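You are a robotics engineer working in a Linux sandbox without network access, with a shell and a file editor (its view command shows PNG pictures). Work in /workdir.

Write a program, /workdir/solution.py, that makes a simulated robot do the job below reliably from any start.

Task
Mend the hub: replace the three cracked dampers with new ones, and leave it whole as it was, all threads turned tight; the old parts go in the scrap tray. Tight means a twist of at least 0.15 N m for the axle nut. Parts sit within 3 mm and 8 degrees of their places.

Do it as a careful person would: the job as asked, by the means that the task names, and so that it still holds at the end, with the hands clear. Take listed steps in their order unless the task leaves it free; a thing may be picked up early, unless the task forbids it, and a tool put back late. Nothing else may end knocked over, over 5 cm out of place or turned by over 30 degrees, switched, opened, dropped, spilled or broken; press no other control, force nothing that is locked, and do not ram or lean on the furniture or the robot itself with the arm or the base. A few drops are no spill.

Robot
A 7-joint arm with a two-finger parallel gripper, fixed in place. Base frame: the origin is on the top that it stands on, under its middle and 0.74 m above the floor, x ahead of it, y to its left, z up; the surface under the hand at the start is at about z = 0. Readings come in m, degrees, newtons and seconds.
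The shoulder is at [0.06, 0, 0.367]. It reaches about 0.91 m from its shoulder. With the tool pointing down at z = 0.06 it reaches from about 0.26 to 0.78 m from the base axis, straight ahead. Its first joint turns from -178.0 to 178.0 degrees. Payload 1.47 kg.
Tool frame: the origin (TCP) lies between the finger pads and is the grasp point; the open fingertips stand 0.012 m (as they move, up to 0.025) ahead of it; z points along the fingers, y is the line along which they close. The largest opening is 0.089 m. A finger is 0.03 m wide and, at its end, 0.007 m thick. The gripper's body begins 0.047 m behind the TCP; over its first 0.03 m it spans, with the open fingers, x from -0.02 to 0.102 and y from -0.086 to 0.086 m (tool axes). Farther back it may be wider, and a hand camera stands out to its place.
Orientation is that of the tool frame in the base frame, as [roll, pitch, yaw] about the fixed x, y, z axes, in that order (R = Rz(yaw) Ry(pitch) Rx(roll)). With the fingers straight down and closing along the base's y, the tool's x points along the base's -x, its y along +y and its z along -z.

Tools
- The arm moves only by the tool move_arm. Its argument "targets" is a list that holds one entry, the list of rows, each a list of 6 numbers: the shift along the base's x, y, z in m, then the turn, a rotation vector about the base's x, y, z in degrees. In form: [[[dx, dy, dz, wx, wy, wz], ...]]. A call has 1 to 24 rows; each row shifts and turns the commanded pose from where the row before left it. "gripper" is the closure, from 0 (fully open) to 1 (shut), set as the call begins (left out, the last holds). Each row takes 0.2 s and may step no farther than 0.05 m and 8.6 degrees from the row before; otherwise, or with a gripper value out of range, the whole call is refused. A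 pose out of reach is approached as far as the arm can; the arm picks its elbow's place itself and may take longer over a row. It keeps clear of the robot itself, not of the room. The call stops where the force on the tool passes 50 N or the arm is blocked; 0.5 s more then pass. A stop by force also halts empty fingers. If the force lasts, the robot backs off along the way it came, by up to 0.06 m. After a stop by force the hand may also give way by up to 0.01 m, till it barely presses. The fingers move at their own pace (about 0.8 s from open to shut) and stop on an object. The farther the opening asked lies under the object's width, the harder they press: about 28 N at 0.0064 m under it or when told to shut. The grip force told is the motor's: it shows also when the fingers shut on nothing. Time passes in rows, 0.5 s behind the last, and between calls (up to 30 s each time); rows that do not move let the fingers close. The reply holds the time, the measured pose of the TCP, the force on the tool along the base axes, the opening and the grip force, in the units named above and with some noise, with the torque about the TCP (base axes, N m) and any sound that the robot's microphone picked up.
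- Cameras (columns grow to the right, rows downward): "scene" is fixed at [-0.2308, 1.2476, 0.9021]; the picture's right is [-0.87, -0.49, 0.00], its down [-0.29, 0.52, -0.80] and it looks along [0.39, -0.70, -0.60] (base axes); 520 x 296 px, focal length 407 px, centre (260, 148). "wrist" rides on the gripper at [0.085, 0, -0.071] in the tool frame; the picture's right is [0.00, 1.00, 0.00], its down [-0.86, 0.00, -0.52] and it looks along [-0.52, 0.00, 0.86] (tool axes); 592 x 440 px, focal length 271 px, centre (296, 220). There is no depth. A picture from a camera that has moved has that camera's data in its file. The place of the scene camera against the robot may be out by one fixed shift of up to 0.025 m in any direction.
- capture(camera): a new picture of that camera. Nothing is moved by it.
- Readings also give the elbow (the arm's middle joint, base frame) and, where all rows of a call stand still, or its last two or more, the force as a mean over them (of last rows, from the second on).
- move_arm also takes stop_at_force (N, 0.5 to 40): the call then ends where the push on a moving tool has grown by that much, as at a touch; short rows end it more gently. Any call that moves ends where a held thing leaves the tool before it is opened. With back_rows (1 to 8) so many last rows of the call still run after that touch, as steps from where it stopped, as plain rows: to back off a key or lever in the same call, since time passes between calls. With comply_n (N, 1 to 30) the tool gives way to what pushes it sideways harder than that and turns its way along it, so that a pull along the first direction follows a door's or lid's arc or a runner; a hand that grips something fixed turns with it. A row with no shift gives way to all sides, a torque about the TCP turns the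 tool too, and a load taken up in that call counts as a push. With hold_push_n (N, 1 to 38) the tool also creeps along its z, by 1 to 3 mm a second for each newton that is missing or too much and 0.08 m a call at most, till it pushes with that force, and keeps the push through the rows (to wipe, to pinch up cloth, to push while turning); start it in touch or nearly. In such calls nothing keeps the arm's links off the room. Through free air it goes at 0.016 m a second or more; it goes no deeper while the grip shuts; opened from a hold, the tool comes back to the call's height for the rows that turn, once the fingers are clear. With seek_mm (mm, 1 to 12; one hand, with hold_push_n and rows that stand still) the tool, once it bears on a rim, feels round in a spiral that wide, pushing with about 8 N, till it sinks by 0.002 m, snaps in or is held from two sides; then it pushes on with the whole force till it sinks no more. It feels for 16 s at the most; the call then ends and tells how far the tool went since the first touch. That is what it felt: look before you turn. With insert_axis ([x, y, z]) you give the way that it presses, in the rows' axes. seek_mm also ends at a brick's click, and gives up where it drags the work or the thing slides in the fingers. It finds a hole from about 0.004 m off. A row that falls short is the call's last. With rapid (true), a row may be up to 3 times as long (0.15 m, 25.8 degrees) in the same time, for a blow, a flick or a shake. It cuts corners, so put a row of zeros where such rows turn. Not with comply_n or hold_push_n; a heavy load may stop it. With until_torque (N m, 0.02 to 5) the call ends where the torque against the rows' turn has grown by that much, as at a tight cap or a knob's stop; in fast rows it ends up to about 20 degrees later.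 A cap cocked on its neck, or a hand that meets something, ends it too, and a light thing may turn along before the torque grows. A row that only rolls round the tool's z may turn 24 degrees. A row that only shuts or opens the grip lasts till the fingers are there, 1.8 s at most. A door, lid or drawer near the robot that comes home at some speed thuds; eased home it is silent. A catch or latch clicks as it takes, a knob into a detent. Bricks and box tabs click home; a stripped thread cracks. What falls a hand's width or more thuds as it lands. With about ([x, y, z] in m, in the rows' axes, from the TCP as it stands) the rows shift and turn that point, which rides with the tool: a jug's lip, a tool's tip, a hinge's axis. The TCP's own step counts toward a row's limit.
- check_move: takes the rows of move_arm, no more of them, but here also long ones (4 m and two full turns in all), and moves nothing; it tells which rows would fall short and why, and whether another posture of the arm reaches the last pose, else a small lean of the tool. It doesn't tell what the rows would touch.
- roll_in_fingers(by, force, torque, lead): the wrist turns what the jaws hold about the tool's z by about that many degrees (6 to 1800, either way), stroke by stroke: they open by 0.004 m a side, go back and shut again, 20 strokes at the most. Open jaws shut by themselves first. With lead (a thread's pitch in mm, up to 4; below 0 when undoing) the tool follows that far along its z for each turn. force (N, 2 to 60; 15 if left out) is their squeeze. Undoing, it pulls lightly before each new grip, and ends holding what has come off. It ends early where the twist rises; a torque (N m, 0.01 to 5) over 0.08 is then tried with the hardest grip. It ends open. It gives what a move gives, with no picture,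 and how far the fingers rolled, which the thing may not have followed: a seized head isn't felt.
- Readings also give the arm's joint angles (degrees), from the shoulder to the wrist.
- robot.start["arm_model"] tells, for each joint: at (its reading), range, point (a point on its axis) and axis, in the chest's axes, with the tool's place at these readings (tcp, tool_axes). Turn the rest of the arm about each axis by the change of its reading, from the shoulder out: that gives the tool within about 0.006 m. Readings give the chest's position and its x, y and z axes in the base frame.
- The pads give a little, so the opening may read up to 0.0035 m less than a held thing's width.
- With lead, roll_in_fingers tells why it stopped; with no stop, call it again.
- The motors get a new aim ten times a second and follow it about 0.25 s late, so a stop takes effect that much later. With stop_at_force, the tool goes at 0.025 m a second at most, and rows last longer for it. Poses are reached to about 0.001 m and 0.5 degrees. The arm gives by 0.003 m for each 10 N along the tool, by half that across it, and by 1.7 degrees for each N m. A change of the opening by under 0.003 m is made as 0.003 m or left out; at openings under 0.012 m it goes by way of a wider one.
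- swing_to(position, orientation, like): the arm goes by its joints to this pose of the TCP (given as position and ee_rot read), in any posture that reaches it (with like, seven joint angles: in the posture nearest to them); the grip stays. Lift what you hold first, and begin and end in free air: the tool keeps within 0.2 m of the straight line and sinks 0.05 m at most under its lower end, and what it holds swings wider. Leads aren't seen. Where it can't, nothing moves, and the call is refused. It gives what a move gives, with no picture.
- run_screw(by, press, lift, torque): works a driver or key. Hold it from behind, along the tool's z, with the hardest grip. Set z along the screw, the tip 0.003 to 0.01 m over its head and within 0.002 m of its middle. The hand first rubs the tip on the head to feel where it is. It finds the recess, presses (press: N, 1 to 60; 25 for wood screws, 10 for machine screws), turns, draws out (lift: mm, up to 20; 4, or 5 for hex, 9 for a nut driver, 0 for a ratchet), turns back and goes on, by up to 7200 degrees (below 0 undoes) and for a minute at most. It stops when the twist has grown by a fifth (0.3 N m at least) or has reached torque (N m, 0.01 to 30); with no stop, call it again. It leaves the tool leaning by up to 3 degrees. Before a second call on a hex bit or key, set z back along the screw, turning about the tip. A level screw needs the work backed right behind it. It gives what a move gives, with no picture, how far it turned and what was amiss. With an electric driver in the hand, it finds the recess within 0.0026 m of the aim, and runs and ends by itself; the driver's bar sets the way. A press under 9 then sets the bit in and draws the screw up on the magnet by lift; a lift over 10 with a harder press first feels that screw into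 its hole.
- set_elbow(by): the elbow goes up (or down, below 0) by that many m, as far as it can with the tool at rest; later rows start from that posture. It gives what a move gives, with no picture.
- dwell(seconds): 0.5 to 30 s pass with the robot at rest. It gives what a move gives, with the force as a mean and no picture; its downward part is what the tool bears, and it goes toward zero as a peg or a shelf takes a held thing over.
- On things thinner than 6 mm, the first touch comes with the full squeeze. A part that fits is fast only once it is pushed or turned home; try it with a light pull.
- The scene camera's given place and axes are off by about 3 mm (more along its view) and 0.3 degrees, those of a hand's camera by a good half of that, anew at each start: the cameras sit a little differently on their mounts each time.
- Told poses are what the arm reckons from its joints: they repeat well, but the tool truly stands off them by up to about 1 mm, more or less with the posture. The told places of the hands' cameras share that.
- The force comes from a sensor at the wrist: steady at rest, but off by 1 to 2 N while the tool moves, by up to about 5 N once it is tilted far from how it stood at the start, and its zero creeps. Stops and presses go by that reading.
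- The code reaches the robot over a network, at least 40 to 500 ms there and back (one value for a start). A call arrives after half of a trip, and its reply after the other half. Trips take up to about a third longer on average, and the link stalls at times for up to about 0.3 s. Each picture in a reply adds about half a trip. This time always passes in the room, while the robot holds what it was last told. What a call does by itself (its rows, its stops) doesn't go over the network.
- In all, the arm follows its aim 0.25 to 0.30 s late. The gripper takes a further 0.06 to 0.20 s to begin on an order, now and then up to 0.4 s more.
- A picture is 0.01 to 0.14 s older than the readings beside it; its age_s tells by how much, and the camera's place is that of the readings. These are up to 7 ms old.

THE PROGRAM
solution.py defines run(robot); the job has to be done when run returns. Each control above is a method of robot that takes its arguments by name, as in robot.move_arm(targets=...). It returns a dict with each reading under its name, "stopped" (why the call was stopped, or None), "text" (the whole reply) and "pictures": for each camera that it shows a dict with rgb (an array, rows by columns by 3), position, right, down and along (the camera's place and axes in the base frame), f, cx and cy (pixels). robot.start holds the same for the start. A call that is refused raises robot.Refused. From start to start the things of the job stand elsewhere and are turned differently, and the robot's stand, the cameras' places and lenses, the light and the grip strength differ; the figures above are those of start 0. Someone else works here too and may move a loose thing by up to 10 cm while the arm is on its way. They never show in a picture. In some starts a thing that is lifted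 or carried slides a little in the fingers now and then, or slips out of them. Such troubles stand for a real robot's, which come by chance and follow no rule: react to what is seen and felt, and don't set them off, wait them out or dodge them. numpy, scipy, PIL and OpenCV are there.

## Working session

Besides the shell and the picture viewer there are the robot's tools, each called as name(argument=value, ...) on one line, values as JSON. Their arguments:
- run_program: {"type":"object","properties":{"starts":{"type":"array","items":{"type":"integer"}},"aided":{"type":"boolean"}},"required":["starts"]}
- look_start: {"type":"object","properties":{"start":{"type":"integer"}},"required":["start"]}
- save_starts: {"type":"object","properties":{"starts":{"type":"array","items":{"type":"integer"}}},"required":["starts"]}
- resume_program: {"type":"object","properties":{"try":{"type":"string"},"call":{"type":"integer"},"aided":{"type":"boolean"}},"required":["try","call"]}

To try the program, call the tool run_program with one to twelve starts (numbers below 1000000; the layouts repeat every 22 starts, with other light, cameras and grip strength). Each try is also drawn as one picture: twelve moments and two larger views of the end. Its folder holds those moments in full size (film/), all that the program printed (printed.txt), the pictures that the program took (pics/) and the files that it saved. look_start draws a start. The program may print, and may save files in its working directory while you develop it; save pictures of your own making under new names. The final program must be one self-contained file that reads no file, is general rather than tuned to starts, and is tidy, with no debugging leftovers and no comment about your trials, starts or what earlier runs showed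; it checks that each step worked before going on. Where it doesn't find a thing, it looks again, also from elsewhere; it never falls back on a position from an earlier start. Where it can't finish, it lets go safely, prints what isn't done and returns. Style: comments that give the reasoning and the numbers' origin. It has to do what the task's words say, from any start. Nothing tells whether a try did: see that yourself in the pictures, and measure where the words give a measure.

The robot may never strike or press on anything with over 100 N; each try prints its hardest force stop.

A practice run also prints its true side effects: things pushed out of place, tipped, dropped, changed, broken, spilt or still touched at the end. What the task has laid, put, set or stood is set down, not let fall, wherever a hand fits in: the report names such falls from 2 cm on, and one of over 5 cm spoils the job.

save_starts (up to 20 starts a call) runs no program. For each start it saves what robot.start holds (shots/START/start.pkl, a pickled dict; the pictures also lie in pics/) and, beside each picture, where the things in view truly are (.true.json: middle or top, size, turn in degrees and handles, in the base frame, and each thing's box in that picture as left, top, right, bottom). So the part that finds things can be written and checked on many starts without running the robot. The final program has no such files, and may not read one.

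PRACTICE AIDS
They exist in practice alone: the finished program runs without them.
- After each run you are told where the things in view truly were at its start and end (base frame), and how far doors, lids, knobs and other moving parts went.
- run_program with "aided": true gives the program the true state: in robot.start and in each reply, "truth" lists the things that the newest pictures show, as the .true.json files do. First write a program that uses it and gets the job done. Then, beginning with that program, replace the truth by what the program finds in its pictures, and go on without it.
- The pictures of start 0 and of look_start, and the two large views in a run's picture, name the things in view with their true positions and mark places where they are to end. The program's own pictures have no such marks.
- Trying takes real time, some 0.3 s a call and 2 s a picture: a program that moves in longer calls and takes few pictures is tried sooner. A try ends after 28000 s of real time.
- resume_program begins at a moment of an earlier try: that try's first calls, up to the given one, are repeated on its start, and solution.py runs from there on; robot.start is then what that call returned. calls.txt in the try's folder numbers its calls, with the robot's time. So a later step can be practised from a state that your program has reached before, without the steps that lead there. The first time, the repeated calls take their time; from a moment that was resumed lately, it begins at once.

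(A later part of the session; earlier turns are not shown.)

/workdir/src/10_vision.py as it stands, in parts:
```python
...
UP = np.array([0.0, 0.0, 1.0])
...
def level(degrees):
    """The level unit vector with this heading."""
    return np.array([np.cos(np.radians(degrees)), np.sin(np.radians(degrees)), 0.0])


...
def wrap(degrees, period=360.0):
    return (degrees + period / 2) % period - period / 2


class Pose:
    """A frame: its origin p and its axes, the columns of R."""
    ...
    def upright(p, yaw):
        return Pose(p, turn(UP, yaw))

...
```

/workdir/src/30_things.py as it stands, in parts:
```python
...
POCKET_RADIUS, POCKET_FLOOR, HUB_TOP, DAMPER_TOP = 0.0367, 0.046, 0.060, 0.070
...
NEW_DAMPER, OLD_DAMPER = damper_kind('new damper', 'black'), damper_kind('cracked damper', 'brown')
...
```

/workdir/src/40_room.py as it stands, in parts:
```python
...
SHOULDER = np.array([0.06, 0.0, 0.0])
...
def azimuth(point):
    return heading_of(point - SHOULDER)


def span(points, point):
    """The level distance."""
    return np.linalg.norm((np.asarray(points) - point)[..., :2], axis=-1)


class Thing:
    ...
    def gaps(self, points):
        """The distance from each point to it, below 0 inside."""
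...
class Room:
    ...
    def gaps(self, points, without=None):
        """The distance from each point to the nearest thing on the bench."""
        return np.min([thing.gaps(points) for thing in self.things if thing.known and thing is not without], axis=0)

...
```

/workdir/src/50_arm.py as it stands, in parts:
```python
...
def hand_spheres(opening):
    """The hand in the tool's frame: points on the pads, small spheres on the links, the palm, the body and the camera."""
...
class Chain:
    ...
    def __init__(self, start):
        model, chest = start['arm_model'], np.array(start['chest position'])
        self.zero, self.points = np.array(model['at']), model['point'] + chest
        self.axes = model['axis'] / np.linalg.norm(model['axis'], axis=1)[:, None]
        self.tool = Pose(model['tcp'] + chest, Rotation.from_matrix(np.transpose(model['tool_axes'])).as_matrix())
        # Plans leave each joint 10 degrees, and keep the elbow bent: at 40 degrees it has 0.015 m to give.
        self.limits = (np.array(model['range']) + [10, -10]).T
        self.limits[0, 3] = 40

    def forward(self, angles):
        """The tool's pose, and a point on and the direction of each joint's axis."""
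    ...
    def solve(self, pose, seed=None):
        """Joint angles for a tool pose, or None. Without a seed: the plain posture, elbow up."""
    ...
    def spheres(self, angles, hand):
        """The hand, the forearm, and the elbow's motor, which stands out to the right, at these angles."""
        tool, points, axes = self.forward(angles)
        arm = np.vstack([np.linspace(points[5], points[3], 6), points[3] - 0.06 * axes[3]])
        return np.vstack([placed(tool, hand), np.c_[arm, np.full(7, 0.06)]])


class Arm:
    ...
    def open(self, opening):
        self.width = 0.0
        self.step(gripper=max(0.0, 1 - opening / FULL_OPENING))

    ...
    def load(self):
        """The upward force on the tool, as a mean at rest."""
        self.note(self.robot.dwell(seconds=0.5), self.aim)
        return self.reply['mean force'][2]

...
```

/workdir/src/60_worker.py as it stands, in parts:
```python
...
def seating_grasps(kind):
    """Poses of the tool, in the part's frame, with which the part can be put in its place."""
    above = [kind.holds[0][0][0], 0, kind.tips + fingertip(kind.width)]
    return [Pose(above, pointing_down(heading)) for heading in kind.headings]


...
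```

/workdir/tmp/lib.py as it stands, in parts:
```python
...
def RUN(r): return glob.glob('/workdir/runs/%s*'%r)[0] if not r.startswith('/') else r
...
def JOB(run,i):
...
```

run_program(starts=[32,36,38,33], aided=true)

```text
start 32: the program ran to its end; ended at 1308 s after 780 calls; force stops 0; side effects: none; picture: runs/026_start32/film.png
truly, at the start (base frame, m): rear hub middle [0.191, -0.486, 0.066], turned 165.0 degrees; rear sprocket middle [0.191, -0.486, 0.077], turned -105.0 degrees; new damper middle [0.313, -0.635, 0.021], turned 115.0 degrees; new damper middle [0.343, -0.756, 0.021], turned 159.0 degrees; new damper middle [0.151, -0.687, 0.018], turned 76.0 degrees; axle nut middle [0.191, -0.486, 0.12], turned 165.0 degrees; hub scrap top [0.002, -0.36, 0.004], turned 137.0 degrees
truly, at the end (base frame, m): rear hub middle [0.191, -0.486, 0.066], turned 165.0 degrees; rear sprocket middle [0.198, -0.397, 0.053], turned -113.0 degrees; spacer collar middle [0.045, -0.561, 0.008], turned 143.0 degrees; new damper middle [0.163, -0.46, 0.058], turned 136.0 degrees; new damper middle [0.227, -0.476, 0.058], turned 15.0 degrees; new damper middle [0.181, -0.522, 0.058], turned -105.0 degrees; axle nut middle [0.34, -0.44, 0.007], turned -41.0 degrees; cracked damper middle [-0.035, -0.355, 0.016], turned -75.0 degrees; cracked damper middle [-0.043, -0.32, 0.016], turned -77.0 degrees; cracked damper middle [0.045, -0.401, 0.016], turned -48.0 degrees; hub scrap top [0.002, -0.36, 0.004], turned 137.0 degrees
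STOPPED at step 15 put the sprocket back : the sprocket is not to be found
DROP axle nut z132 r0; DROP axle nut z131 r0; DROP axle nut z135 r156; DROP spacer z22 r159; DROP new damper z42 r315; DROP new damper z153 r28; 582s #340 find: the new damper is not to be found; 634s #371 find: the new damper is not to be found; 686s #402 find: the new damper is not to be found; 738s #433 find: the new damper is not to be found; 791s #464 find: the new damper is not to be found; 844s #495 find: the new damper is not to be found; 895s #526 find: the new damper is not to be found; 949s #557 find: the new damper is not to be found; DROP sprocket z160 r19; 1127s #667 find: the sprocket is not to be found; 1151s #681 find: the sprocket is not to be found; 1173s #695 find: the sprocket is not to be found; 1195s #709 find: the sprocket is not to be found; 1219s #723 find: the sprocket is not to be found; 1241s #737 find: the sprocket is not to be found; 1262s #751 find: the sprocket is not to be found; 1284s #765 find: the sprocket is not to be found; 1305s #779 find: the sprocket is not to be found

start 36: the program ran to its end; ended at 1082 s after 600 calls; force stops 0; side effects: none; picture: runs/026_start36/film.png
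truly, at the start (base frame, m): rear hub middle [0.239, 0.482, 0.066], turned -65.0 degrees; rear sprocket middle [0.239, 0.482, 0.077], turned 25.0 degrees; spacer collar middle [0.239, 0.482, 0.106], turned -65.0 degrees; new damper middle [0.298, 0.655, 0.021], turned -122.0 degrees; new damper middle [0.278, 0.727, 0.021], turned 132.0 degrees; new damper middle [0.397, 0.62, 0.02], turned 173.0 degrees; axle nut middle [0.239, 0.482, 0.12], turned -65.0 degrees; hub scrap top [0.273, 0.265, 0.004], turned -91.0 degrees; scrap tray middle [0.273, 0.265, 0.018], turned -91.0 degrees
truly, at the end (base frame, m): rear hub middle [0.239, 0.481, 0.066], turned -65.0 degrees; rear sprocket middle [0.056, 0.37, 0.021], turned 46.0 degrees; new damper middle [0.209, 0.504, 0.058], turned 144.0 degrees; new damper middle [0.239, 0.448, 0.072], turned -110.0 degrees; axle nut middle [0.116, 0.58, 0.007], turned 85.0 degrees; cracked damper middle [0.273, 0.206, 0.016], turned 59.0 degrees; cracked damper middle [0.273, 0.251, 0.016], turned 50.0 degrees; hub scrap top [0.273, 0.265, 0.004], turned -91.0 degrees; parts board middle [0.304, 0.733, 0.005], turned -91.0 degrees; duster middle [0.259, 0.957, 0.019], its own corners [[0.184, 1.015, 0.029], [0.237, 0.962, 0.001], [0.217, 0.899, 0.001], [0.33, 1.031, 0.001]], 28% lying open
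STOPPED at step 14 fit a new damper : the new damper is not to be found
DROP spacer z109 r8; 308s #129 lift: the hand was held up on its way; DROP sprocket z156 r1; DROP new damper z151 r102; DROP new damper z85 r274; DROP new damper z48 r44; DROP new damper z146 r39; 762s #414 find: the new damper is not to be found; 801s #437 find: the new damper is not to be found; 841s #460 find: the new damper is not to be found; 882s #483 find: the new damper is not to be found; 921s #506 find: the new damper is not to be found; 961s #529 find: the new damper is not to be found; 1002s #552 find: the new damper is not to be found; 1040s #575 find: the new damper is not to be found; 1078s #598 find: the new damper is not to be found

start 38: the program ran to its end; ended at 11 s after 11 calls; force stops 0; side effects: none; picture: runs/026_start38/film.png
truly, at the start (base frame, m): rear hub middle [0.072, 0.534, 0.066], turned 16.0 degrees; rear sprocket middle [0.072, 0.534, 0.077], turned 106.0 degrees; spacer collar middle [0.072, 0.534, 0.106], turned 16.0 degrees; new damper middle [-0.077, 0.307, 0.021], turned 91.0 degrees; new damper middle [-0.003, 0.353, 0.021], turned -82.0 degrees; new damper middle [-0.029, 0.433, 0.021], turned -132.0 degrees; axle nut middle [0.072, 0.534, 0.12], turned 16.0 degrees; hub scrap top [0.255, 0.653, 0.004], turned 39.0 degrees; parts board middle [-0.053, 0.346, 0.005], turned 43.0 degrees
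truly, at the end (base frame, m): rear hub middle [0.072, 0.534, 0.066], turned 16.0 degrees; rear sprocket middle [0.072, 0.534, 0.077], turned 106.0 degrees; spacer collar middle [0.072, 0.534, 0.106], turned 16.0 degrees; new damper middle [-0.077, 0.307, 0.021], turned 91.0 degrees; new damper middle [-0.003, 0.353, 0.021], turned -82.0 degrees; new damper middle [-0.029, 0.433, 0.021], turned -132.0 degrees; axle nut middle [0.072, 0.534, 0.12], turned 16.0 degrees; hub scrap top [0.255, 0.653, 0.004], turned 39.0 degrees
STOPPED at step 0 find the things : the hand was held up on its way
2s #1 travel: the hand was held up on its way; 3s #2 travel: the hand was held up on its way; 4s #3 travel: the hand was held up on its way; 4s #4 travel: the hand was held up on its way; 5s #5 travel: the hand was held up on its way; 6s #6 travel: the hand was held up on its way; 7s #7 travel: the hand was held up on its way; 8s #8 travel: the hand was held up on its way; 9s #9 travel: the hand was held up on its way; 10s #10 travel: the hand was held up on its way

start 33: the program ran to its end; ended at 551 s after 368 calls; force stops 0; side effects: none; picture: runs/026_start33/film.png
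truly, at the start (base frame, m): rear hub middle [0.26, 0.339, 0.066], turned -95.0 degrees; rear sprocket middle [0.26, 0.339, 0.077], turned -5.0 degrees; spacer collar middle [0.26, 0.339, 0.106], turned -95.0 degrees; new damper middle [0.243, 0.556, 0.021], turned 117.0 degrees; new damper middle [0.23, 0.627, 0.021], turned 53.0 degrees; new damper middle [0.296, 0.486, 0.021], turned -177.0 degrees; axle nut middle [0.26, 0.339, 0.12], turned -95.0 degrees; hub scrap top [0.209, 0.144, 0.004], turned -93.0 degrees; leaflet middle [0.513, 0.331, 0.133], turned -88.0 degrees; scrap tray middle [0.209, 0.144, 0.018], turned -93.0 degrees
truly, at the end (base frame, m): rear hub middle [0.26, 0.339, 0.066], turned -95.0 degrees; rear sprocket middle [0.011, 0.55, 0.021], turned 38.0 degrees; spacer collar middle [0.355, 0.22, 0.008], turned -93.0 degrees; new damper middle [0.243, 0.556, 0.021], turned 117.0 degrees; new damper middle [0.23, 0.627, 0.021], turned 53.0 degrees; new damper middle [0.296, 0.486, 0.021], turned -177.0 degrees; axle nut middle [0.085, 0.344, 0.007], turned 80.0 degrees; cracked damper middle [0.235, 0.206, 0.016], turned 80.0 degrees; cracked damper middle [0.193, 0.178, 0.016], turned 23.0 degrees; cracked damper middle [0.238, 0.308, 0.058], turned -125.0 degrees; hub scrap top [0.209, 0.144, 0.004], turned -93.0 degrees; scrap tray middle [0.209, 0.144, 0.018], turned -93.0 degrees; leaflet middle [0.513, 0.331, 0.133], turned -88.0 degrees; parts board middle [0.243, 0.566, 0.005], turned -83.0 degrees
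STOPPED at step 11 put a cracked damper in the tray : the arm finds no way
DROP axle nut z156 r0; DROP axle nut z131 r0; DROP axle nut z6 r159; DROP spacer z11 r151; DROP sprocket z3 r327; #249 REF; #250 REF; #251 REF; #252 REF; #253 REF; 474s #253 travel: the arm finds no way; #254 REF; #254 REF; #254 REF; #254 REF; #254 REF; 475s #254 travel: the arm finds no way; 479s #255 travel: a place is out of reach; 480s #256 travel: a place is out of reach; #257 REF; #257 REF; #257 REF; #257 REF; #257 REF; 482s #257 travel: the arm finds no way; #258 REF; #258 REF; #258 REF; #258 REF; #258 REF; 486s #258 travel: the arm finds no way; #259 REF; #259 REF; #259 REF; #259 REF; #259 REF; 490s #259 travel: the arm finds no way; #260 REF; #260 REF; #260 REF; #260 REF; #260 REF; 494s #260 travel: the arm finds no way; #261 REF; #261 REF; #261 REF; #261 REF; #261 REF; 498s #261 travel: the arm finds no way; #262 REF; #262 REF; #262 REF; #262 REF; #262 REF; 502s #262 travel: the arm finds no way; #263 REF; #263 REF; #263 REF; #263 REF; #263 REF; 506s #263 travel: the arm finds no way; #264 REF; #264 REF; #264 REF; #264 REF; #264 REF; 509s #264 travel: the arm finds no way;
```

```bash
cd /workdir && head -12 runs/026_start38/log.txt | cut -c1-330; head -3 runs/026_start38/calls.txt; python3 - <<'EOF'
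exec(open('/workdir/tmp/lib.py').read())
for r in ('026_start38','024_start16'):
    st=pickle.load(gzip.open(RUN(r)+'/state00.pk')); print({k:st['start'][k] for k in ('position','ee_rot','joint angles','elbow','chest position')})
EOF
head -6 runs/024_start16/log.txt | cut -c1-250; echo; grep -n "REFUSED" -B28 runs/026_start33/log.txt | head -36 | cut -c1-420
```

```text
   0.0    0  #### STEP 0 find the things
   0.0    0  survey
   0.0    0    travel
   1.7    1      . move_arm d=3x [ 0.   0.  89.1] [0. 0. 0.] -> [-175.5  350.   500. ] e [0. 0. 0.] F [0.1, 0.1, -0.2] Mz 0.0 w 0.0887 ff 0.0 out of reach, approached as far as the arm can: row 3 (row 3: the arm would meet the robot's body; short by 0.01 m and 0.0 degrees)
   1.7    1      MISHAP the hand was held up on its way
   1.7    1  recover
   1.7    1  survey
   1.7    1    travel
   2.6    2      . move_arm d=1x [ 0.  0. 10.] [0. 0. 0.] -> [-175.6  349.8  501.2] e [0. 0. 0.] F [0.0, 0.0, -0.3] Mz 0.01 w 0.0887 ff 0.1 out of reach, approached as far as the arm can: row 1 (row 1: the arm would meet the robot's body; short by 0.009 m and 0.0 degrees)
   2.6    2      MISHAP the hand was held up on its way
   2.6    2  recover
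   2.6    2  survey
1 1.7 s move_arm
2 2.6 s move_arm
3 3.5 s move_arm
{'position': [-0.1758, 0.3499, 0.4209], 'ee_rot': [-180.0, 0.0, 180.0], 'joint angles': [152.4, -12.5, -25.4, 113.3, -5.4, 78.0, -51.3], 'elbow': [0.085, 0.0119, 0.6629], 'chest position': [0.0001, 0.0002, 0.367]}
{'position': [-0.1052, 0.406, 0.3246], 'ee_rot': [-180.0, 0.0, 180.0], 'joint angles': [106.4, -5.6, 5.6, 123.6, 0.6, 62.0, -68.4], 'elbow': [0.0491, 0.0209, 0.664], 'chest position': [-0.0001, -0.0002, 0.3669]}
   0.0    0  #### STEP 0 find the things
   0.0    0  survey
   0.0    0    travel
   2.5    1      . move_arm d=5x [  0.    0.  185.4] [0. 0. 0.] -> [-105.3  405.3  509.4] e [-0.1 -0.7 -0.6] F [0.0, -0.1, -0.3] Mz -0.01 w 0.0888 ff 0.0 
   4.6    2      . swing_to dq=2 q=[102, -33, 2, 131, 2, 46, -1] -> [-53.5 425.1 510. ] e [ 0.4  0.1 -0. ] F [-0.2, 0.1, 0.5] Mz -0.03 w 0.0888 ff 0.0 
   5.5    3      . move_arm d=1x [  0.   0. -10.] [0. 0. 0.] -> [-54.  425.2 500. ] e [-0.1  0.2 -0. ] F [-0.3, -0.1, 0.8] Mz -0.03 w 0.0888 ff 0.0 

462- 445.5  237  #### STEP 11 put a cracked damper in the tray
463- 445.5  237  scrap cracked damper
464- 445.5  237    locate_tray
465- 445.5  237      travel
466- 448.1  238        . move_arm d=4x [  0.    0.  127.3] [0. 0. 0.] -> [197.9 179.6 229.9] e [-0.2 -0.4 -0.1] F [0.6, 0.1, 0.6] Mz 0.02 w 0.0677 ff 0.1 
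467- 449.6  239        . swing_to dq=0 q=[44, -45, 0, 164, 0, 61, -1] -> [235.4 170.2 268.8] e [ 0.7 -0.  -0. ] F [0.1, -0.3, 0.0] Mz 0.01 w 0.0677 ff 0.1 
468- 449.6  240      capture
469- 449.6  240      find_tray (209.0 143.6 0.0 | y87.9 t0.0) score 1.75
470- 449.6  240    locate_part cracked damper
471- 449.6  240    pinch cracked damper
472- 449.6  240      choose_grasp cracked damper 0
473- 449.6  240        = (7.5 -0.0 38.0 | y-0.0 t180.0) w 0.053
474- 449.6  240      travel
475- 454.6  241        . swing_to dq=5 q=[-42, 10, 100, 153, -20, 30, -160] -> [233.6 302.6 149.8] e [-0.1  0.2 -0.2] F [0.3, 0.0, 0.4] Mz 0.01 w 0.0677 ff 0.1 
476- 455.6  242        . move_arm d=1x [ 0.  0. -6.] [0. 0. 0.] -> [233.9 302.4 144.7] e [ 0.2 -0.   0.7] F [0.2, 0.0, 0.4] Mz 0.02 w 0.0677 ff 0.1 
477- 456.6  243      . move_arm gripper=0.22 d=1x [0. 0. 0.] [0. 0. 0.] -> [233.8 302.6 144.8] e [0.1 0.2 0.8] F [0.53, -0.11, 0.46] Mz 0.02 w 0.0677 ff 0.0 
478- 458.4  244      . move_arm stop_at_force=4.0 d=5x [  0.   0. -25.] [0. 0. 0.] -> [233.9 302.7 119.6] e [0.2 0.3 0.6] F [0.4, -0.1, 0.7] Mz 0.02 w 0.0677 ff 0.0 
479- 461.0  245      . move_arm stop_at_force=4.0 d=9x [  0.   0. -35.] [0. 0. 0.] -> [233.4 302.7  84.3] e [-0.3  0.3  0.3] F [0.2, 0.1, 0.9] Mz 0.03 w 0.0677 ff 0.0 
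480- 463.1  246      . move_arm gripper=1.0 d=1x [0. 0. 0.] [0. 0. 0.] -> [233.6 302.6  84.8] e [-0.1  0.2  0.8] F [0.47, -0.09, 0.87] Mz 0.03 w 0.0521 ff 27.7 
481- 463.1  246    lift cracked damper 0.081
482- 464.7  247      . move_arm d=3x [ 0.  0. 35.] [0. 0. 0.] -> [234.1 302.4 119.7] e [ 0.4 -0.   0.7] F [0.4, 0.0, -0.4] Mz 0.02 w 0.0521 ff 27.4 
483- 464.7  248      capture
484- 464.7  248      measure_grip
485- 464.7  248          best_fit (238.3 308.4 80.8 | y-125.0 t1.6) rating 0.74
486- 464.7  248        = (-7.58 0.09 38.67 | [-0.3 -1.  -0.2]) rate 0.73 TRUTH d=[-0.8  0.3 -0.5] yaw -125.0 tilt 0
487- 464.7  248    set_down
488- 464.7  248      travel
489- 468.6  249        . move_arm d=3x [  0.   0. 111.] [0. 0. 0.] -> [233.9 302.4 229.7] e [ 0.2 -0.  -0.3] F [0.3, 0.2, 0.2] Mz 0.02 w 0.0521 ff 27.2 
490: 468.6  249        REFUSED swing_to it found no way there; nothing moved {'position': [0.25548093138008665, 0.11420762434612948, 0.23], 'orientation': [-179.67716732936205, -0.9571201701068938, 1.1976797794681], 'like': [48.9628027532251, -49.81727468931466, -21.165966009542753, 171.0, -19.426874184411684, 57.38195964858291, 44.23013018822456]}
491- 469.9  250        . move_arm d=1x [ 0.  0. 20.] [0. 0. 0.] -> [233.6 302.4 250.4] e [-0.1 -0.   0.4] F [0.3, 0.1, 0.2] Mz 0.02 w 0.0521 ff 27.7 
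492: 469.9  250        REFUSED swing_to it found no way there; nothing moved {'position': [0.25548093138008665, 0.11420762434612948, 0.25], 'orientation': [-179.67716732936205, -0.9571201701068938, 1.1976797794681], 'like': [30.46020774267483, -49.85645973354006, -0.03562024925516142, 169.24507158277268, -0.243689633518325, 59.61292062350613, 29.36508099880213]}
493- 471.2  251        . move_arm d=1x [ 0.  0. 20.] [0. 0. 0.] -> [233.5 301.7 270.9] e [-0.2 -0.7  0.9] F [0.4, 0.3, 0.0] Mz 0.01 w 0.0521 ff 27.2 
494: 471.2  251        REFUSED swing_to it found no way there; nothing moved {'position': [0.25548093138008665, 0.11420762434612948, 0.27], 'orientation': [-179.67716732936205, -0.9571201701068938, 1.1976797794681], 'like': [30.463905901847664, -51.53536958708709, -0.030063537621520274, 166.59771870802024, -0.2298315218903933, 63.93908240842649, 29.35064112863669]}
495- 472.5  252        . move_arm d=1x [ 0.  0. 20.] [0. 0. 0.] -> [233.8 302.6 290. ] e [ 0.1  0.2 -0. ] F [0.5, 0.2, 0.3] Mz 0.02 w 0.0521 ff 27.0 
496: 472.5  252        REFUSED swing_to it found no way there; nothing moved {'position': [0.25548093138008665, 0.11420762434612948, 0.29000000000000004], 'orientation': [-179.67716732936205, -0.9571201701068938, 1.1976797794681], 'like': [30.465852076113833, -52.66357951459144, -0.024431074133186115, 163.75880279735114, -0.21830323349033592, 67.90612293628642, 29.337480182452587]}
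497- 473.8  253        . move_arm d=1x [ 0.  0. 20.] [0. 0. 0.] -> [233.4 302.3 310.1] e [-0.3 -0.1  0.1] F [0.2, 0.0, -0.1] Mz 0.02 w 0.0521 ff 26.9 
```

```bash
cd /workdir && grep -n "REFUSED" runs/026_start33/log.txt | sed -n '6p;10p;11p;16p;21p;26p;45p' | sed 's/\([0-9]\.[0-9][0-9]\)[0-9]*/\1/g' | cut -c1-260; sed -n '498,530p' runs/026_start33/log.txt | grep -v REFUSED | cut -c1-260; tail -8 runs/026_start33/log.txt | cut -c1-250; cat > tmp/t10.py <<'EOF'
exec(open('/workdir/tmp/lib.py').read())
import json
job=JOB('026_start33',11); ch=job.arm.chain
st=pickle.load(gzip.open(RUN('026_start33')+'/state00.pk')); print(st['start']['arm_model']['range'])
hubs={}
for f in sorted(glob.glob('/workdir/shots/*/pics/*scene*.true.json')):
    n=int(f.split('/')[3]); 
    for t in json.load(open(f)) if isinstance(json.load(open(f)),list) else json.load(open(f)).get('things',[]):
        if t['name']=='rear hub': hubs[n%22]=(t['centre'],t['yaw'])
print(len(hubs))
base=ch.limits.copy()
for n in sorted(hubs):
    c,yaw=hubs[n]; out=[]
    for k in range(3):
        a=yaw+90+120*k
        tool=Pose([c[0],c[1],0])@Pose.upright(POCKET_RADIUS*level(a)+POCKET_FLOOR*UP,a)@seating_grasps(NEW_DAMPER)[0]
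        tw=wrap(tool.yaw-azimuth(tool.p))
        if abs(tw)>150:
            for m in (10,6,3):
                ch.limits=base.copy(); ch.limits[:,6]+=[m-10,10-m]
                q=ch.solve(tool); out.append('m%d %s'%(m,None if q is None else q.round().astype(int).tolist()))
            out.append('twist %.0f r %.2f'%(tw,span(tool.p,SHOULDER)))
    print(n,out)
EOF
python3 tmp/t10.py; ls shots | head -30; ls shots/1 shots/1/pics
```

```text
506: 475.0  254        REFUSED swing_to it found no way there; nothing moved {'position': [0.25, 0.11, 0.23], 'orientation': [-179.67, -0.95, 1.19], 'like': [48.96, -49.81, -21.16, 171.0, -19.42, 57.38, 44.23]}
510: 475.0  254        REFUSED swing_to it found no way there; nothing moved {'position': [0.25, 0.11, 0.31], 'orientation': [-179.67, -0.95, 1.19], 'like': [30.46, -53.33, -0.01, 160.75, -0.20, 71.57, 29.32]}
532: 482.3  257        REFUSED swing_to it found no way there; nothing moved {'position': [0.25, 0.12, 0.23], 'orientation': [-179.67, -0.95, 4.27], 'like': [33.56, -44.52, -0.04, 170.27, -0.26, 53.24, 29.41]}
544: 486.1  258        REFUSED swing_to it found no way there; nothing moved {'position': [0.25, 0.12, 0.23], 'orientation': [-179.67, -0.95, 4.27], 'like': [33.56, -44.52, -0.04, 170.27, -0.26, 53.24, 29.41]}
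556: 489.9  259        REFUSED swing_to it found no way there; nothing moved {'position': [0.25, 0.12, 0.23], 'orientation': [-179.67, -0.95, -10.72], 'like': [33.43, -44.79, -0.07, 170.38, -0.60, 53.48, 44.46]}
568: 493.7  260        REFUSED swing_to it found no way there; nothing moved {'position': [0.25, 0.12, 0.23], 'orientation': [-179.67, -0.95, -10.72], 'like': [33.43, -44.79, -0.07, 170.38, -0.60, 53.48, 44.46]}
606: 506.3  263      REFUSED swing_to it found no way there; nothing moved {'position': [0.37, 0.05, 0.25], 'orientation': [-179.67, -0.95, 10.05], 'like': [9.77, -23.82, 0.07, 153.81, 0.47, 49.05, -0.52]}
 473.8  253        MISHAP the arm finds no way
 473.8  253  recover
 475.0  254    . move_arm gripper=1.0 d=1x [0. 0. 0.] [0. 0. 0.] -> [233.7 302.4 310.2] e [-0.  -0.   0.2] F [0.18, -0.03, -0.01] Mz 0.02 w 0.0521 ff 27.4 
 475.0  254  scrap cracked damper
 475.0  254    locate_part cracked damper
 475.0  254    set_down
 475.0  254      travel
 475.0  254        MISHAP the arm finds no way
 475.0  254  recover
 478.8  255    . move_arm gripper=1.0 d=1x [0. 0. 0.] [0. 0. 0.] -> [233.8 302.4 310.3] e [ 0.1 -0.   0.3] F [0.13, 0.0, -0.03] Mz 0.02 w 0.0521 ff 27.2 
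 478.8  255  scrap cracked damper
 478.8  255    locate_part cracked damper
 478.8  255    set_down
 478.8  255      travel
 478.8  255        MISHAP a place is out of reach
 478.8  255  recover
 480.5  256    . move_arm gripper=1.0 d=1x [0. 0. 0.] [0. 0. 0.] -> [233.8 302.4 310.3] e [ 0.1 -0.   0.3] F [0.13, 0.0, 0.0] Mz 0.03 w 0.0521 ff 28.2 
 480.5  256  scrap cracked damper
 480.5  256    locate_part cracked damper
 480.5  256    set_down
 480.5  256      travel
 480.5  256        MISHAP a place is out of reach
 480.5  256  recover
 482.3  257    . move_arm gripper=1.0 d=1x [0. 0. 0.] [0. 0. 0.] -> [233.8 302.4 310.3] e [ 0.1 -0.   0.3] F [0.15, -0.03, 0.01] Mz 0.02 w 0.0521 ff 27.5 
 482.3  257  scrap cracked damper
 482.3  257    locate_part cracked damper
 482.3  257    set_down
 537.4  273  . move_arm stop_at_force=4.0 d=24x [  0.    0.  -95.7] [0. 0. 0.] -> [234.  302.3 214.6] e [ 0.3 -0.1  0.3] F [0.4, -0.1, 0.3] Mz 0.02 w 0.0521 ff 27.0 
 543.0  274  . move_arm stop_at_force=4.0 d=24x [  0.    0.  -95.8] [0. 0. 0.] -> [233.6 302.4 118.2] e [-0.1 -0.  -0.3] F [0.0, 0.0, 0.3] Mz 0.03 w 0.0521 ff 27.9 
 545.9  275  . move_arm stop_at_force=4.0 d=20x [  0.    0.  -79.8] [0. 0. 0.] -> [233.7 302.7  84.8] e [-0.   0.3  0. ] F [0.9, -0.4, 0.9] Mz 0.03 w 0.0521 ff 27.9 stopped in row 10: TOUCH as was asked; the commanded pose now lies on the row's line,
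 545.9  275  let_go
 547.3  276    . move_arm gripper=0.23 d=1x [0. 0. 0.] [0. 0. 0.] -> [233.7 302.7  84.8] e [-0.   0.3  0. ] F [0.61, -0.27, 0.41] Mz 0.03 w 0.0677 ff 0.0 
 548.9  277    . move_arm d=4x [ 0.  0. 60.] [0. 0. 0.] -> [233.8 302.5 145.3] e [0.1 0.1 0.5] F [0.4, 0.1, 0.2] Mz 0.02 w 0.0677 ff 0.1 
 548.9  277    = 
 550.4  278  . move_arm d=3x [  0.    0.  105.2] [0. 0. 0.] -> [233.5 302.2 250.3] e [-0.2 -0.2  0.3] F [0.4, -0.2, 0.3] Mz 0.02 w 0.0677 ff 0.1 
[[-175.0, 175.0], [-116.0, 118.0], [-175.0, 175.0], [-3.0, 181.0], [-175.0, 175.0], [-95.0, 178.0], [-175.0, 175.0]]
22
0 []
1 []
2 ['m10 [-5, 23, 21, 137, -21, 23, -163]', 'm6 [0, 22, 16, 137, -16, 22, -167]', 'm3 [6, 22, 11, 137, -11, 22, -170]', 'twist 178 r 0.43']
3 ['m10 [-53, 28, -19, 128, 20, 27, 162]', 'm6 [-55, 27, -17, 128, 17, 26, 164]', 'm3 [-62, 26, -10, 129, 11, 26, 169]', 'twist -177 r 0.47']
4 ['m10 [13, 26, 0, 128, 0, 25, -163]', 'm6 [13, 26, 0, 128, 0, 25, -163]', 'm3 [13, 26, 0, 128, 0, 25, -163]', 'twist 163 r 0.47']
5 ['m10 [56, 34, 0, 113, 0, 32, 155]', 'm6 [56, 34, 0, 113, 0, 32, 155]', 'm3 [56, 34, 0, 113, 0, 32, 155]', 'twist -155 r 0.53']
6 ['m10 [-50, 25, 0, 130, 0, 25, 160]', 'm6 [-50, 25, 0, 130, 0, 25, 160]', 'm3 [-50, 25, 0, 130, 0, 25, 160]', 'twist -160 r 0.46']
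7 ['m10 [-37, 22, -8, 136, 8, 22, 164]', 'm6 [-45, 22, -1, 136, 1, 22, 169]', 'm3 [-46, 22, 0, 136, 0, 22, 170]', 'twist -170 r 0.44']
8 ['m10 [58, 24, 7, 133, -7, 24, -163]', 'm6 [66, 24, 0, 133, 0, 23, -169]', 'm3 [66, 24, 0, 133, 0, 23, -169]', 'twist 169 r 0.45']
9 ['m10 [-78, 32, 9, 118, -9, 31, -163]', 'm6 [-69, 32, 0, 118, 0, 30, -169]', 'm3 [-69, 32, 0, 118, 0, 30, -169]', 'twist 169 r 0.52']
10 []
11 ['m10 [31, 14, 25, 153, -21, 16, -159]', 'm6 [42, 13, 15, 153, -13, 15, -166]', 'm3 [51, 12, 8, 153, -6, 15, -170]', 'twist 175 r 0.35']
12 ['m10 [48, 16, 9, 147, -8, 17, -163]', 'm6 [57, 16, 1, 147, -1, 17, -169]', 'm3 [58, 16, 0, 147, 0, 17, -170]', 'twist 170 r 0.38']
13 []
14 ['m10 [68, 26, 0, 128, 0, 26, 163]', 'm6 [68, 26, 0, 128, 0, 26, 163]', 'm3 [68, 26, 0, 128, 0, 26, 163]', 'twist -163 r 0.47']
15 ['m10 [10, 21, 19, 140, -18, 21, -163]', 'm6 [17, 20, 12, 140, -12, 21, -168]', 'm3 [23, 20, 8, 140, -7, 20, -171]', 'twist 177 r 0.42']
16 []
17 ['m10 [52, 20, 11, 141, -11, 20, -164]', 'm6 [59, 19, 5, 141, -5, 20, -169]', 'm3 [65, 19, 0, 141, 0, 20, -172]', 'twist 172 r 0.41']
18 ['m10 [15, 21, 14, 139, -13, 21, -163]', 'm6 [23, 20, 7, 139, -7, 21, -168]', 'm3 [28, 20, 2, 139, -2, 21, -172]', 'twist 173 r 0.42']
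19 []
20 ['m10 [56, 17, -25, 147, 23, 19, 160]', 'm6 [47, 16, -18, 148, 16, 18, 166]', 'm3 [40, 15, -12, 148, 11, 17, 170]', 'twist -178 r 0.38']
21 ['m10 [18, 22, 0, 137, 0, 22, 154]', 'm6 [18, 22, 0, 137, 0, 22, 154]', 'm3 [18, 22, 0, 137, 0, 22, 154]', 'twist -154 r 0.43']
0
1
10
11
12
13
14
15
16
17
18
19
2
20
21
22
23
3
4
44
45
5
6
7
8
9
shots/1:
pics
start.pkl

shots/1/pics:
000_scene.json
000_scene.png
000_scene.true.json
000_wrist.json
000_wrist.png
000_wrist.true.json
```

```bash
cd /workdir && cat > tmp/t11.py <<'EOF'
exec(open('/workdir/tmp/lib.py').read())
job=JOB('026_start33',99); ch=job.arm.chain; q0=job.arm.joints; print(q0, job.arm.pose.p)
hand=hand_spheres(0.052)
for q1 in ([30.46, -53.33, -0.01, 160.75, -0.20, 71.57, 29.32],[9.77, -23.82, 0.07, 153.81, 0.47, 49.05, -0.52]):
  for q in np.linspace(q0,q1,11):
    t,pts,ax=ch.forward(q); S=ch.spheres(q,hand)
    print(q.round(),t.p.round(3),'elbow',pts[3].round(3),'stand gap %.3f'%(job.room.stand.gaps(S[:,:3])-S[:,3]).min())
EOF
python3 tmp/t11.py
```

```text
[ -64.7   35.3  131.6  140.6  -28.    67.2 -150.5] [0.2338 0.3024 0.3102]
[ -65.   35.  132.  141.  -28.   67. -150.] [0.233 0.302 0.31 ] elbow [ 0.156 -0.111  0.626] stand gap 0.124
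[ -55.   26.  118.  143.  -25.   68. -133.] [0.221 0.268 0.239] elbow [ 0.16  -0.062  0.64 ] stand gap 0.113
[ -46.   18.  105.  145.  -22.   68. -115.] [0.218 0.222 0.192] elbow [ 0.149 -0.019  0.65 ] stand gap 0.077
[-36.   9.  92. 147. -20.  69. -97.] [0.224 0.174 0.171] elbow [0.125 0.017 0.657] stand gap 0.074
[-27.  -0.  79. 149. -17.  69. -79.] [0.238 0.133 0.171] elbow [0.091 0.042 0.66 ] stand gap 0.074
[-17.  -9.  66. 151. -14.  69. -61.] [0.253 0.103 0.187] elbow [0.05  0.053 0.66 ] stand gap 0.082
[ -8. -18.  53. 153. -11.  70. -43.] [0.266 0.085 0.212] elbow [0.006 0.049 0.656] stand gap 0.076
[  2. -27.  39. 155.  -9.  70. -25.] [0.273 0.079 0.24 ] elbow [-0.037  0.03   0.647] stand gap 0.075
[ 11. -36.  26. 157.  -6.  71.  -7.] [0.274 0.083 0.266] elbow [-0.074 -0.003  0.633] stand gap 0.076
[ 21. -44.  13. 159.  -3.  71.  11.] [0.268 0.095 0.29 ] elbow [-0.102 -0.049  0.612] stand gap 0.077
[ 30. -53.  -0. 161.  -0.  72.  29.] [0.256 0.114 0.31 ] elbow [-0.116 -0.103  0.584] stand gap 0.081
[ -65.   35.  132.  141.  -28.   67. -150.] [0.233 0.302 0.31 ] elbow [ 0.156 -0.111  0.626] stand gap 0.124
[ -57.   29.  118.  142.  -25.   65. -136.] [0.232 0.281 0.251] elbow [ 0.165 -0.078  0.634] stand gap 0.115
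[ -50.   23.  105.  143.  -22.   64. -121.] [0.235 0.251 0.204] elbow [ 0.166 -0.047  0.641] stand gap 0.108
[ -42.   18.   92.  145.  -19.   62. -106.] [0.244 0.216 0.171] elbow [ 0.159 -0.02   0.647] stand gap 0.092
[-35.  12.  79. 146. -17.  60. -91.] [0.258 0.18  0.152] elbow [0.146 0.003 0.652] stand gap 0.091
[-27.   6.  66. 147. -14.  58. -76.] [0.278 0.146 0.147] elbow [0.127 0.019 0.656] stand gap 0.094
[-20.  -0.  53. 149. -11.  56. -61.] [0.301 0.117 0.155] elbow [0.103 0.029 0.66 ] stand gap 0.089
[-13.  -6.  40. 150.  -8.  54. -46.] [0.324 0.094 0.171] elbow [0.076 0.031 0.663] stand gap 0.085
[ -5. -12.  26. 151.  -5.  53. -31.] [0.345 0.076 0.195] elbow [0.047 0.025 0.663] stand gap 0.083
[  2. -18.  13. 152.  -2.  51. -16.] [0.363 0.064 0.222] elbow [0.018 0.01  0.661] stand gap 0.083
[ 10. -24.   0. 154.   0.  49.  -1.] [0.377 0.056 0.25 ] elbow [-0.009 -0.012  0.656] stand gap 0.085
```

View /workdir/runs/026_start33/film.png

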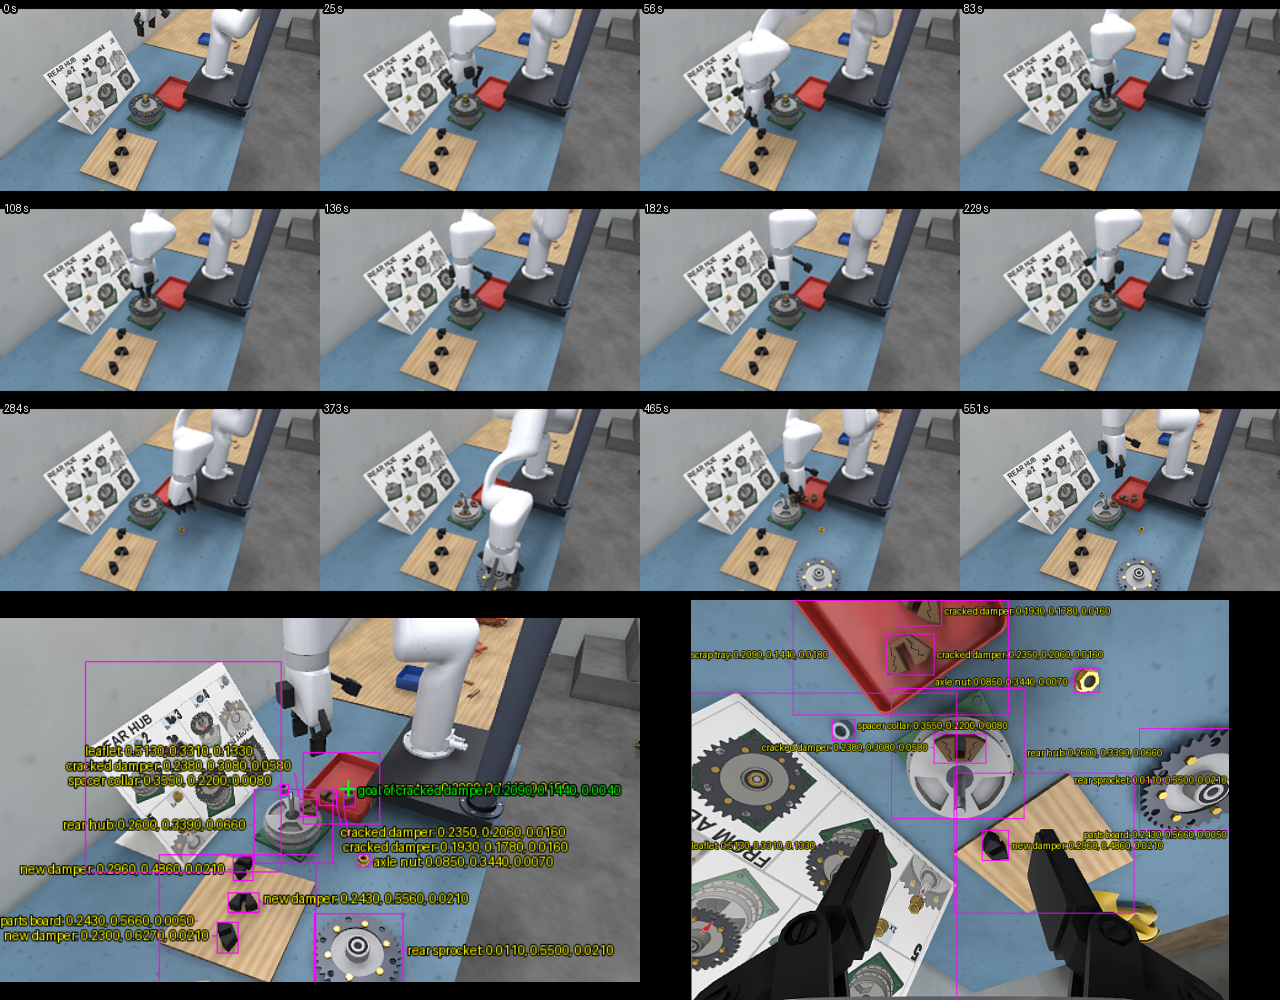

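```bash
cd /workdir && grep -n "DROP new damper z153" -A62 runs/026_start32/log.txt | grep -v "travel$\|swing_to\|move_arm" | cut -c1-170; grep -n "examine" -A12 runs/026_start32/log.txt | grep "= True" | cut -c1-170;  echo; grep -n "DROP sprocket" -A40 runs/026_start32/log.txt | grep -v "travel$\|swing_to\|move_arm" | cut -c1-170; echo; grep -n "DROP new damper z146" -A70 runs/026_start36/log.txt | grep -v "travel$\|swing_to\|move_arm" | cut -c1-170
```

```text
633: 524.4  306        !!!! DROP new damper z153 r28
635- 529.5  307        MISHAP the part slipped
636- 529.5  307  recover
640- 532.6  310  fit_part new damper
641- 532.6  310    locate_part new damper
644- 535.2  312      capture
647- 538.9  314      capture
648- 538.9  314      is_fitted new damper
649- 538.9  314          best_fit (164.2 -460.2 39.5 | y135.9 t0.0) rating 0.05
650- 538.9  314        = False (170.6 -478.6 153.0 | y124.4 t2.1) TRUTH d=[-11.8  43.2  98.9] yaw -110.0 tilt 132
651- 538.9  314      find new damper
654- 541.6  316        capture
655- 541.6  316        examine new damper [ 0.248 -0.323  0.035]
658- 544.2  318          capture
661- 547.9  320          capture
662- 547.9  320            best_fit (241.9 -340.7 38.6 | y180.0 t85.7) rating 0.03
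663- 547.9  320          = False (170.6 -478.6 153.0 | y124.4 t2.1) TRUTH d=[-11.8  43.2  98.9] yaw -110.0 tilt 132
666- 551.2  322        capture
667- 551.2  322        examine new damper [ 0.235 -0.24   0.035]
670- 556.3  324          capture
673- 560.0  326          capture
674- 560.0  326            best_fit (206.4 -254.6 40.6 | y-163.7 t88.1) rating 0.10
675- 560.0  326          = False (170.6 -478.6 153.0 | y124.4 t2.1) TRUTH d=[-11.8  43.2  98.9] yaw -110.0 tilt 132
678- 563.2  328        capture
681- 565.2  330        capture
684- 567.8  332        capture
685- 567.8  332        examine new damper [ 0.185 -0.521  0.07 ]
688- 570.3  334          capture
691- 574.0  336          capture
692- 574.0  336            best_fit (184.4 -524.1 58.9 | y-115.2 t7.6) rating 0.33
693- 574.0  336          = False (170.6 -478.6 153.0 | y124.4 t2.1) TRUTH d=[-11.8  43.2  98.9] yaw -110.0 tilt 132
694- 574.0  336        examine new damper [-0.426 -0.262  0.012]
47-  34.6   21      = True (342.9 -755.6 9.0 | y158.8 t0.0) TRUTH d=[-0.1  0.4 -0.1] yaw 159.0 tilt 0
58-  42.9   25      = True (312.9 -634.2 9.0 | y115.3 t0.0) TRUTH d=[-0.1  0.8 -0.1] yaw 115.0 tilt 0
69-  51.3   29      = True (153.4 -689.1 6.3 | y75.4 t17.3) TRUTH d=[ 0.1  0.5 -0.4] yaw 76.0 tilt 17
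256- 245.6  150          = True (339.7 -439.6 0.0 | y18.7 t0.0) TRUTH d=[-0.3  0.4 -0.5] yaw -41.0 tilt 0
307- 309.5  175          = True (44.6 -560.5 0.0 | y-0.1 t0.0) TRUTH d=[-0.4  0.5  0. ] yaw 143.0 tilt 0
556- 480.9  278          = True (-167.3 -437.1 0.0 | y-24.0 t0.0) TRUTH d=[-0.3 -0.1 -0.1] yaw -24.0 tilt 180
1221- 994.1  584          = True (182.6 -524.5 52.9 | y-107.6 t13.9) TRUTH d=[ 0.6  0.4 -1.6] yaw -110.0 tilt 132

1395:1098.8  650        !!!! DROP sprocket z160 r19
1397-1102.8  651        MISHAP the part slipped
1398-1102.8  651  recover
1401-1105.1  653  fit_part sprocket
1402-1105.1  653    locate_part sprocket
1405-1107.2  655      capture
1408-1110.9  657      capture
1409-1110.9  657      is_fitted sprocket
1410-1110.9  657          best_fit (191.4 -487.4 62.5 | y5.2 t0.0) rating 0.16
1411-1110.9  657        = False (194.0 -467.1 159.8 | y19.8 t0.4) TRUTH d=[ -3.9 -70.1 127.8] yaw -113.0 tilt 44
1412-1110.9  657      find sprocket
1415-1114.5  659        capture
1418-1117.5  661        capture
1421-1120.6  663        capture
1424-1123.3  665        capture
1427-1126.7  667        capture
1428-1126.7  667        MISHAP the sprocket is not to be found
1429-1126.7  667  recover
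1430-1126.7  667  fit_part sprocket
1431-1126.7  667    locate_part sprocket
1434-1130.2  669      capture

843: 712.4  388        !!!! DROP new damper z146 r39
845- 722.0  389        MISHAP the part slipped
846- 722.0  389  recover
850- 725.3  392  fit_part new damper
851- 725.3  392    locate_part new damper
854- 727.6  394      capture
857- 731.5  396      capture
858- 731.5  396      is_fitted new damper
859- 731.5  396          best_fit (235.0 444.3 49.4 | y-96.3 t0.0) rating 0.22
860- 731.5  396        = False (235.8 451.8 151.9 | y-69.1 t1.6) TRUTH d=[-3.3  3.5 91.7] yaw -110.0 tilt 62
861- 731.5  396      find new damper
864- 734.3  398        capture
867- 737.4  400        capture
870- 740.5  402        capture
873- 743.3  404        capture
876- 746.8  406        capture
877- 746.8  406        examine new damper [0.24 0.45 0.07]
880- 750.3  408          capture
883- 754.1  410          capture
884- 754.1  410            best_fit (235.2 442.9 77.6 | y-65.9 t95.3) rating 0.33
885- 754.1  410          = False (235.8 451.8 151.9 | y-69.1 t1.6) TRUTH d=[-3.3  3.5 91.7] yaw -110.0 tilt 62
886- 754.1  410        examine new damper [0.207 0.935 0.012]
889- 758.6  412          capture
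892- 762.4  414          capture
893- 762.4  414            best_fit (227.9 908.9 19.9 | y39.8 t89.3) rating 0.12
894- 762.4  414          = False (235.8 451.8 151.9 | y-69.1 t1.6) TRUTH d=[-3.3  3.5 91.7] yaw -110.0 tilt 62
895- 762.4  414        examine new damper [0.519 1.102 0.012]
896- 762.4  414          = False (235.8 451.8 151.9 | y-69.1 t1.6) TRUTH d=[-3.3  3.5 91.7] yaw -110.0 tilt 62
897- 762.4  414        MISHAP the new damper is not to be found
898- 762.4  414  recover
900- 765.1  415  fit_part new damper
901- 765.1  415    locate_part new damper
904- 768.4  417      capture
907- 772.2  419      capture
908- 772.2  419      is_fitted new damper
909- 772.2  419          best_fit (234.8 444.3 48.0 | y-97.0 t0.0) rating 0.24
910- 772.2  419        = False (235.8 451.8 151.9 | y-69.1 t1.6) TRUTH d=[-3.3  3.5 91.7] yaw -110.0 tilt 62
911- 772.2  419      find new damper
```

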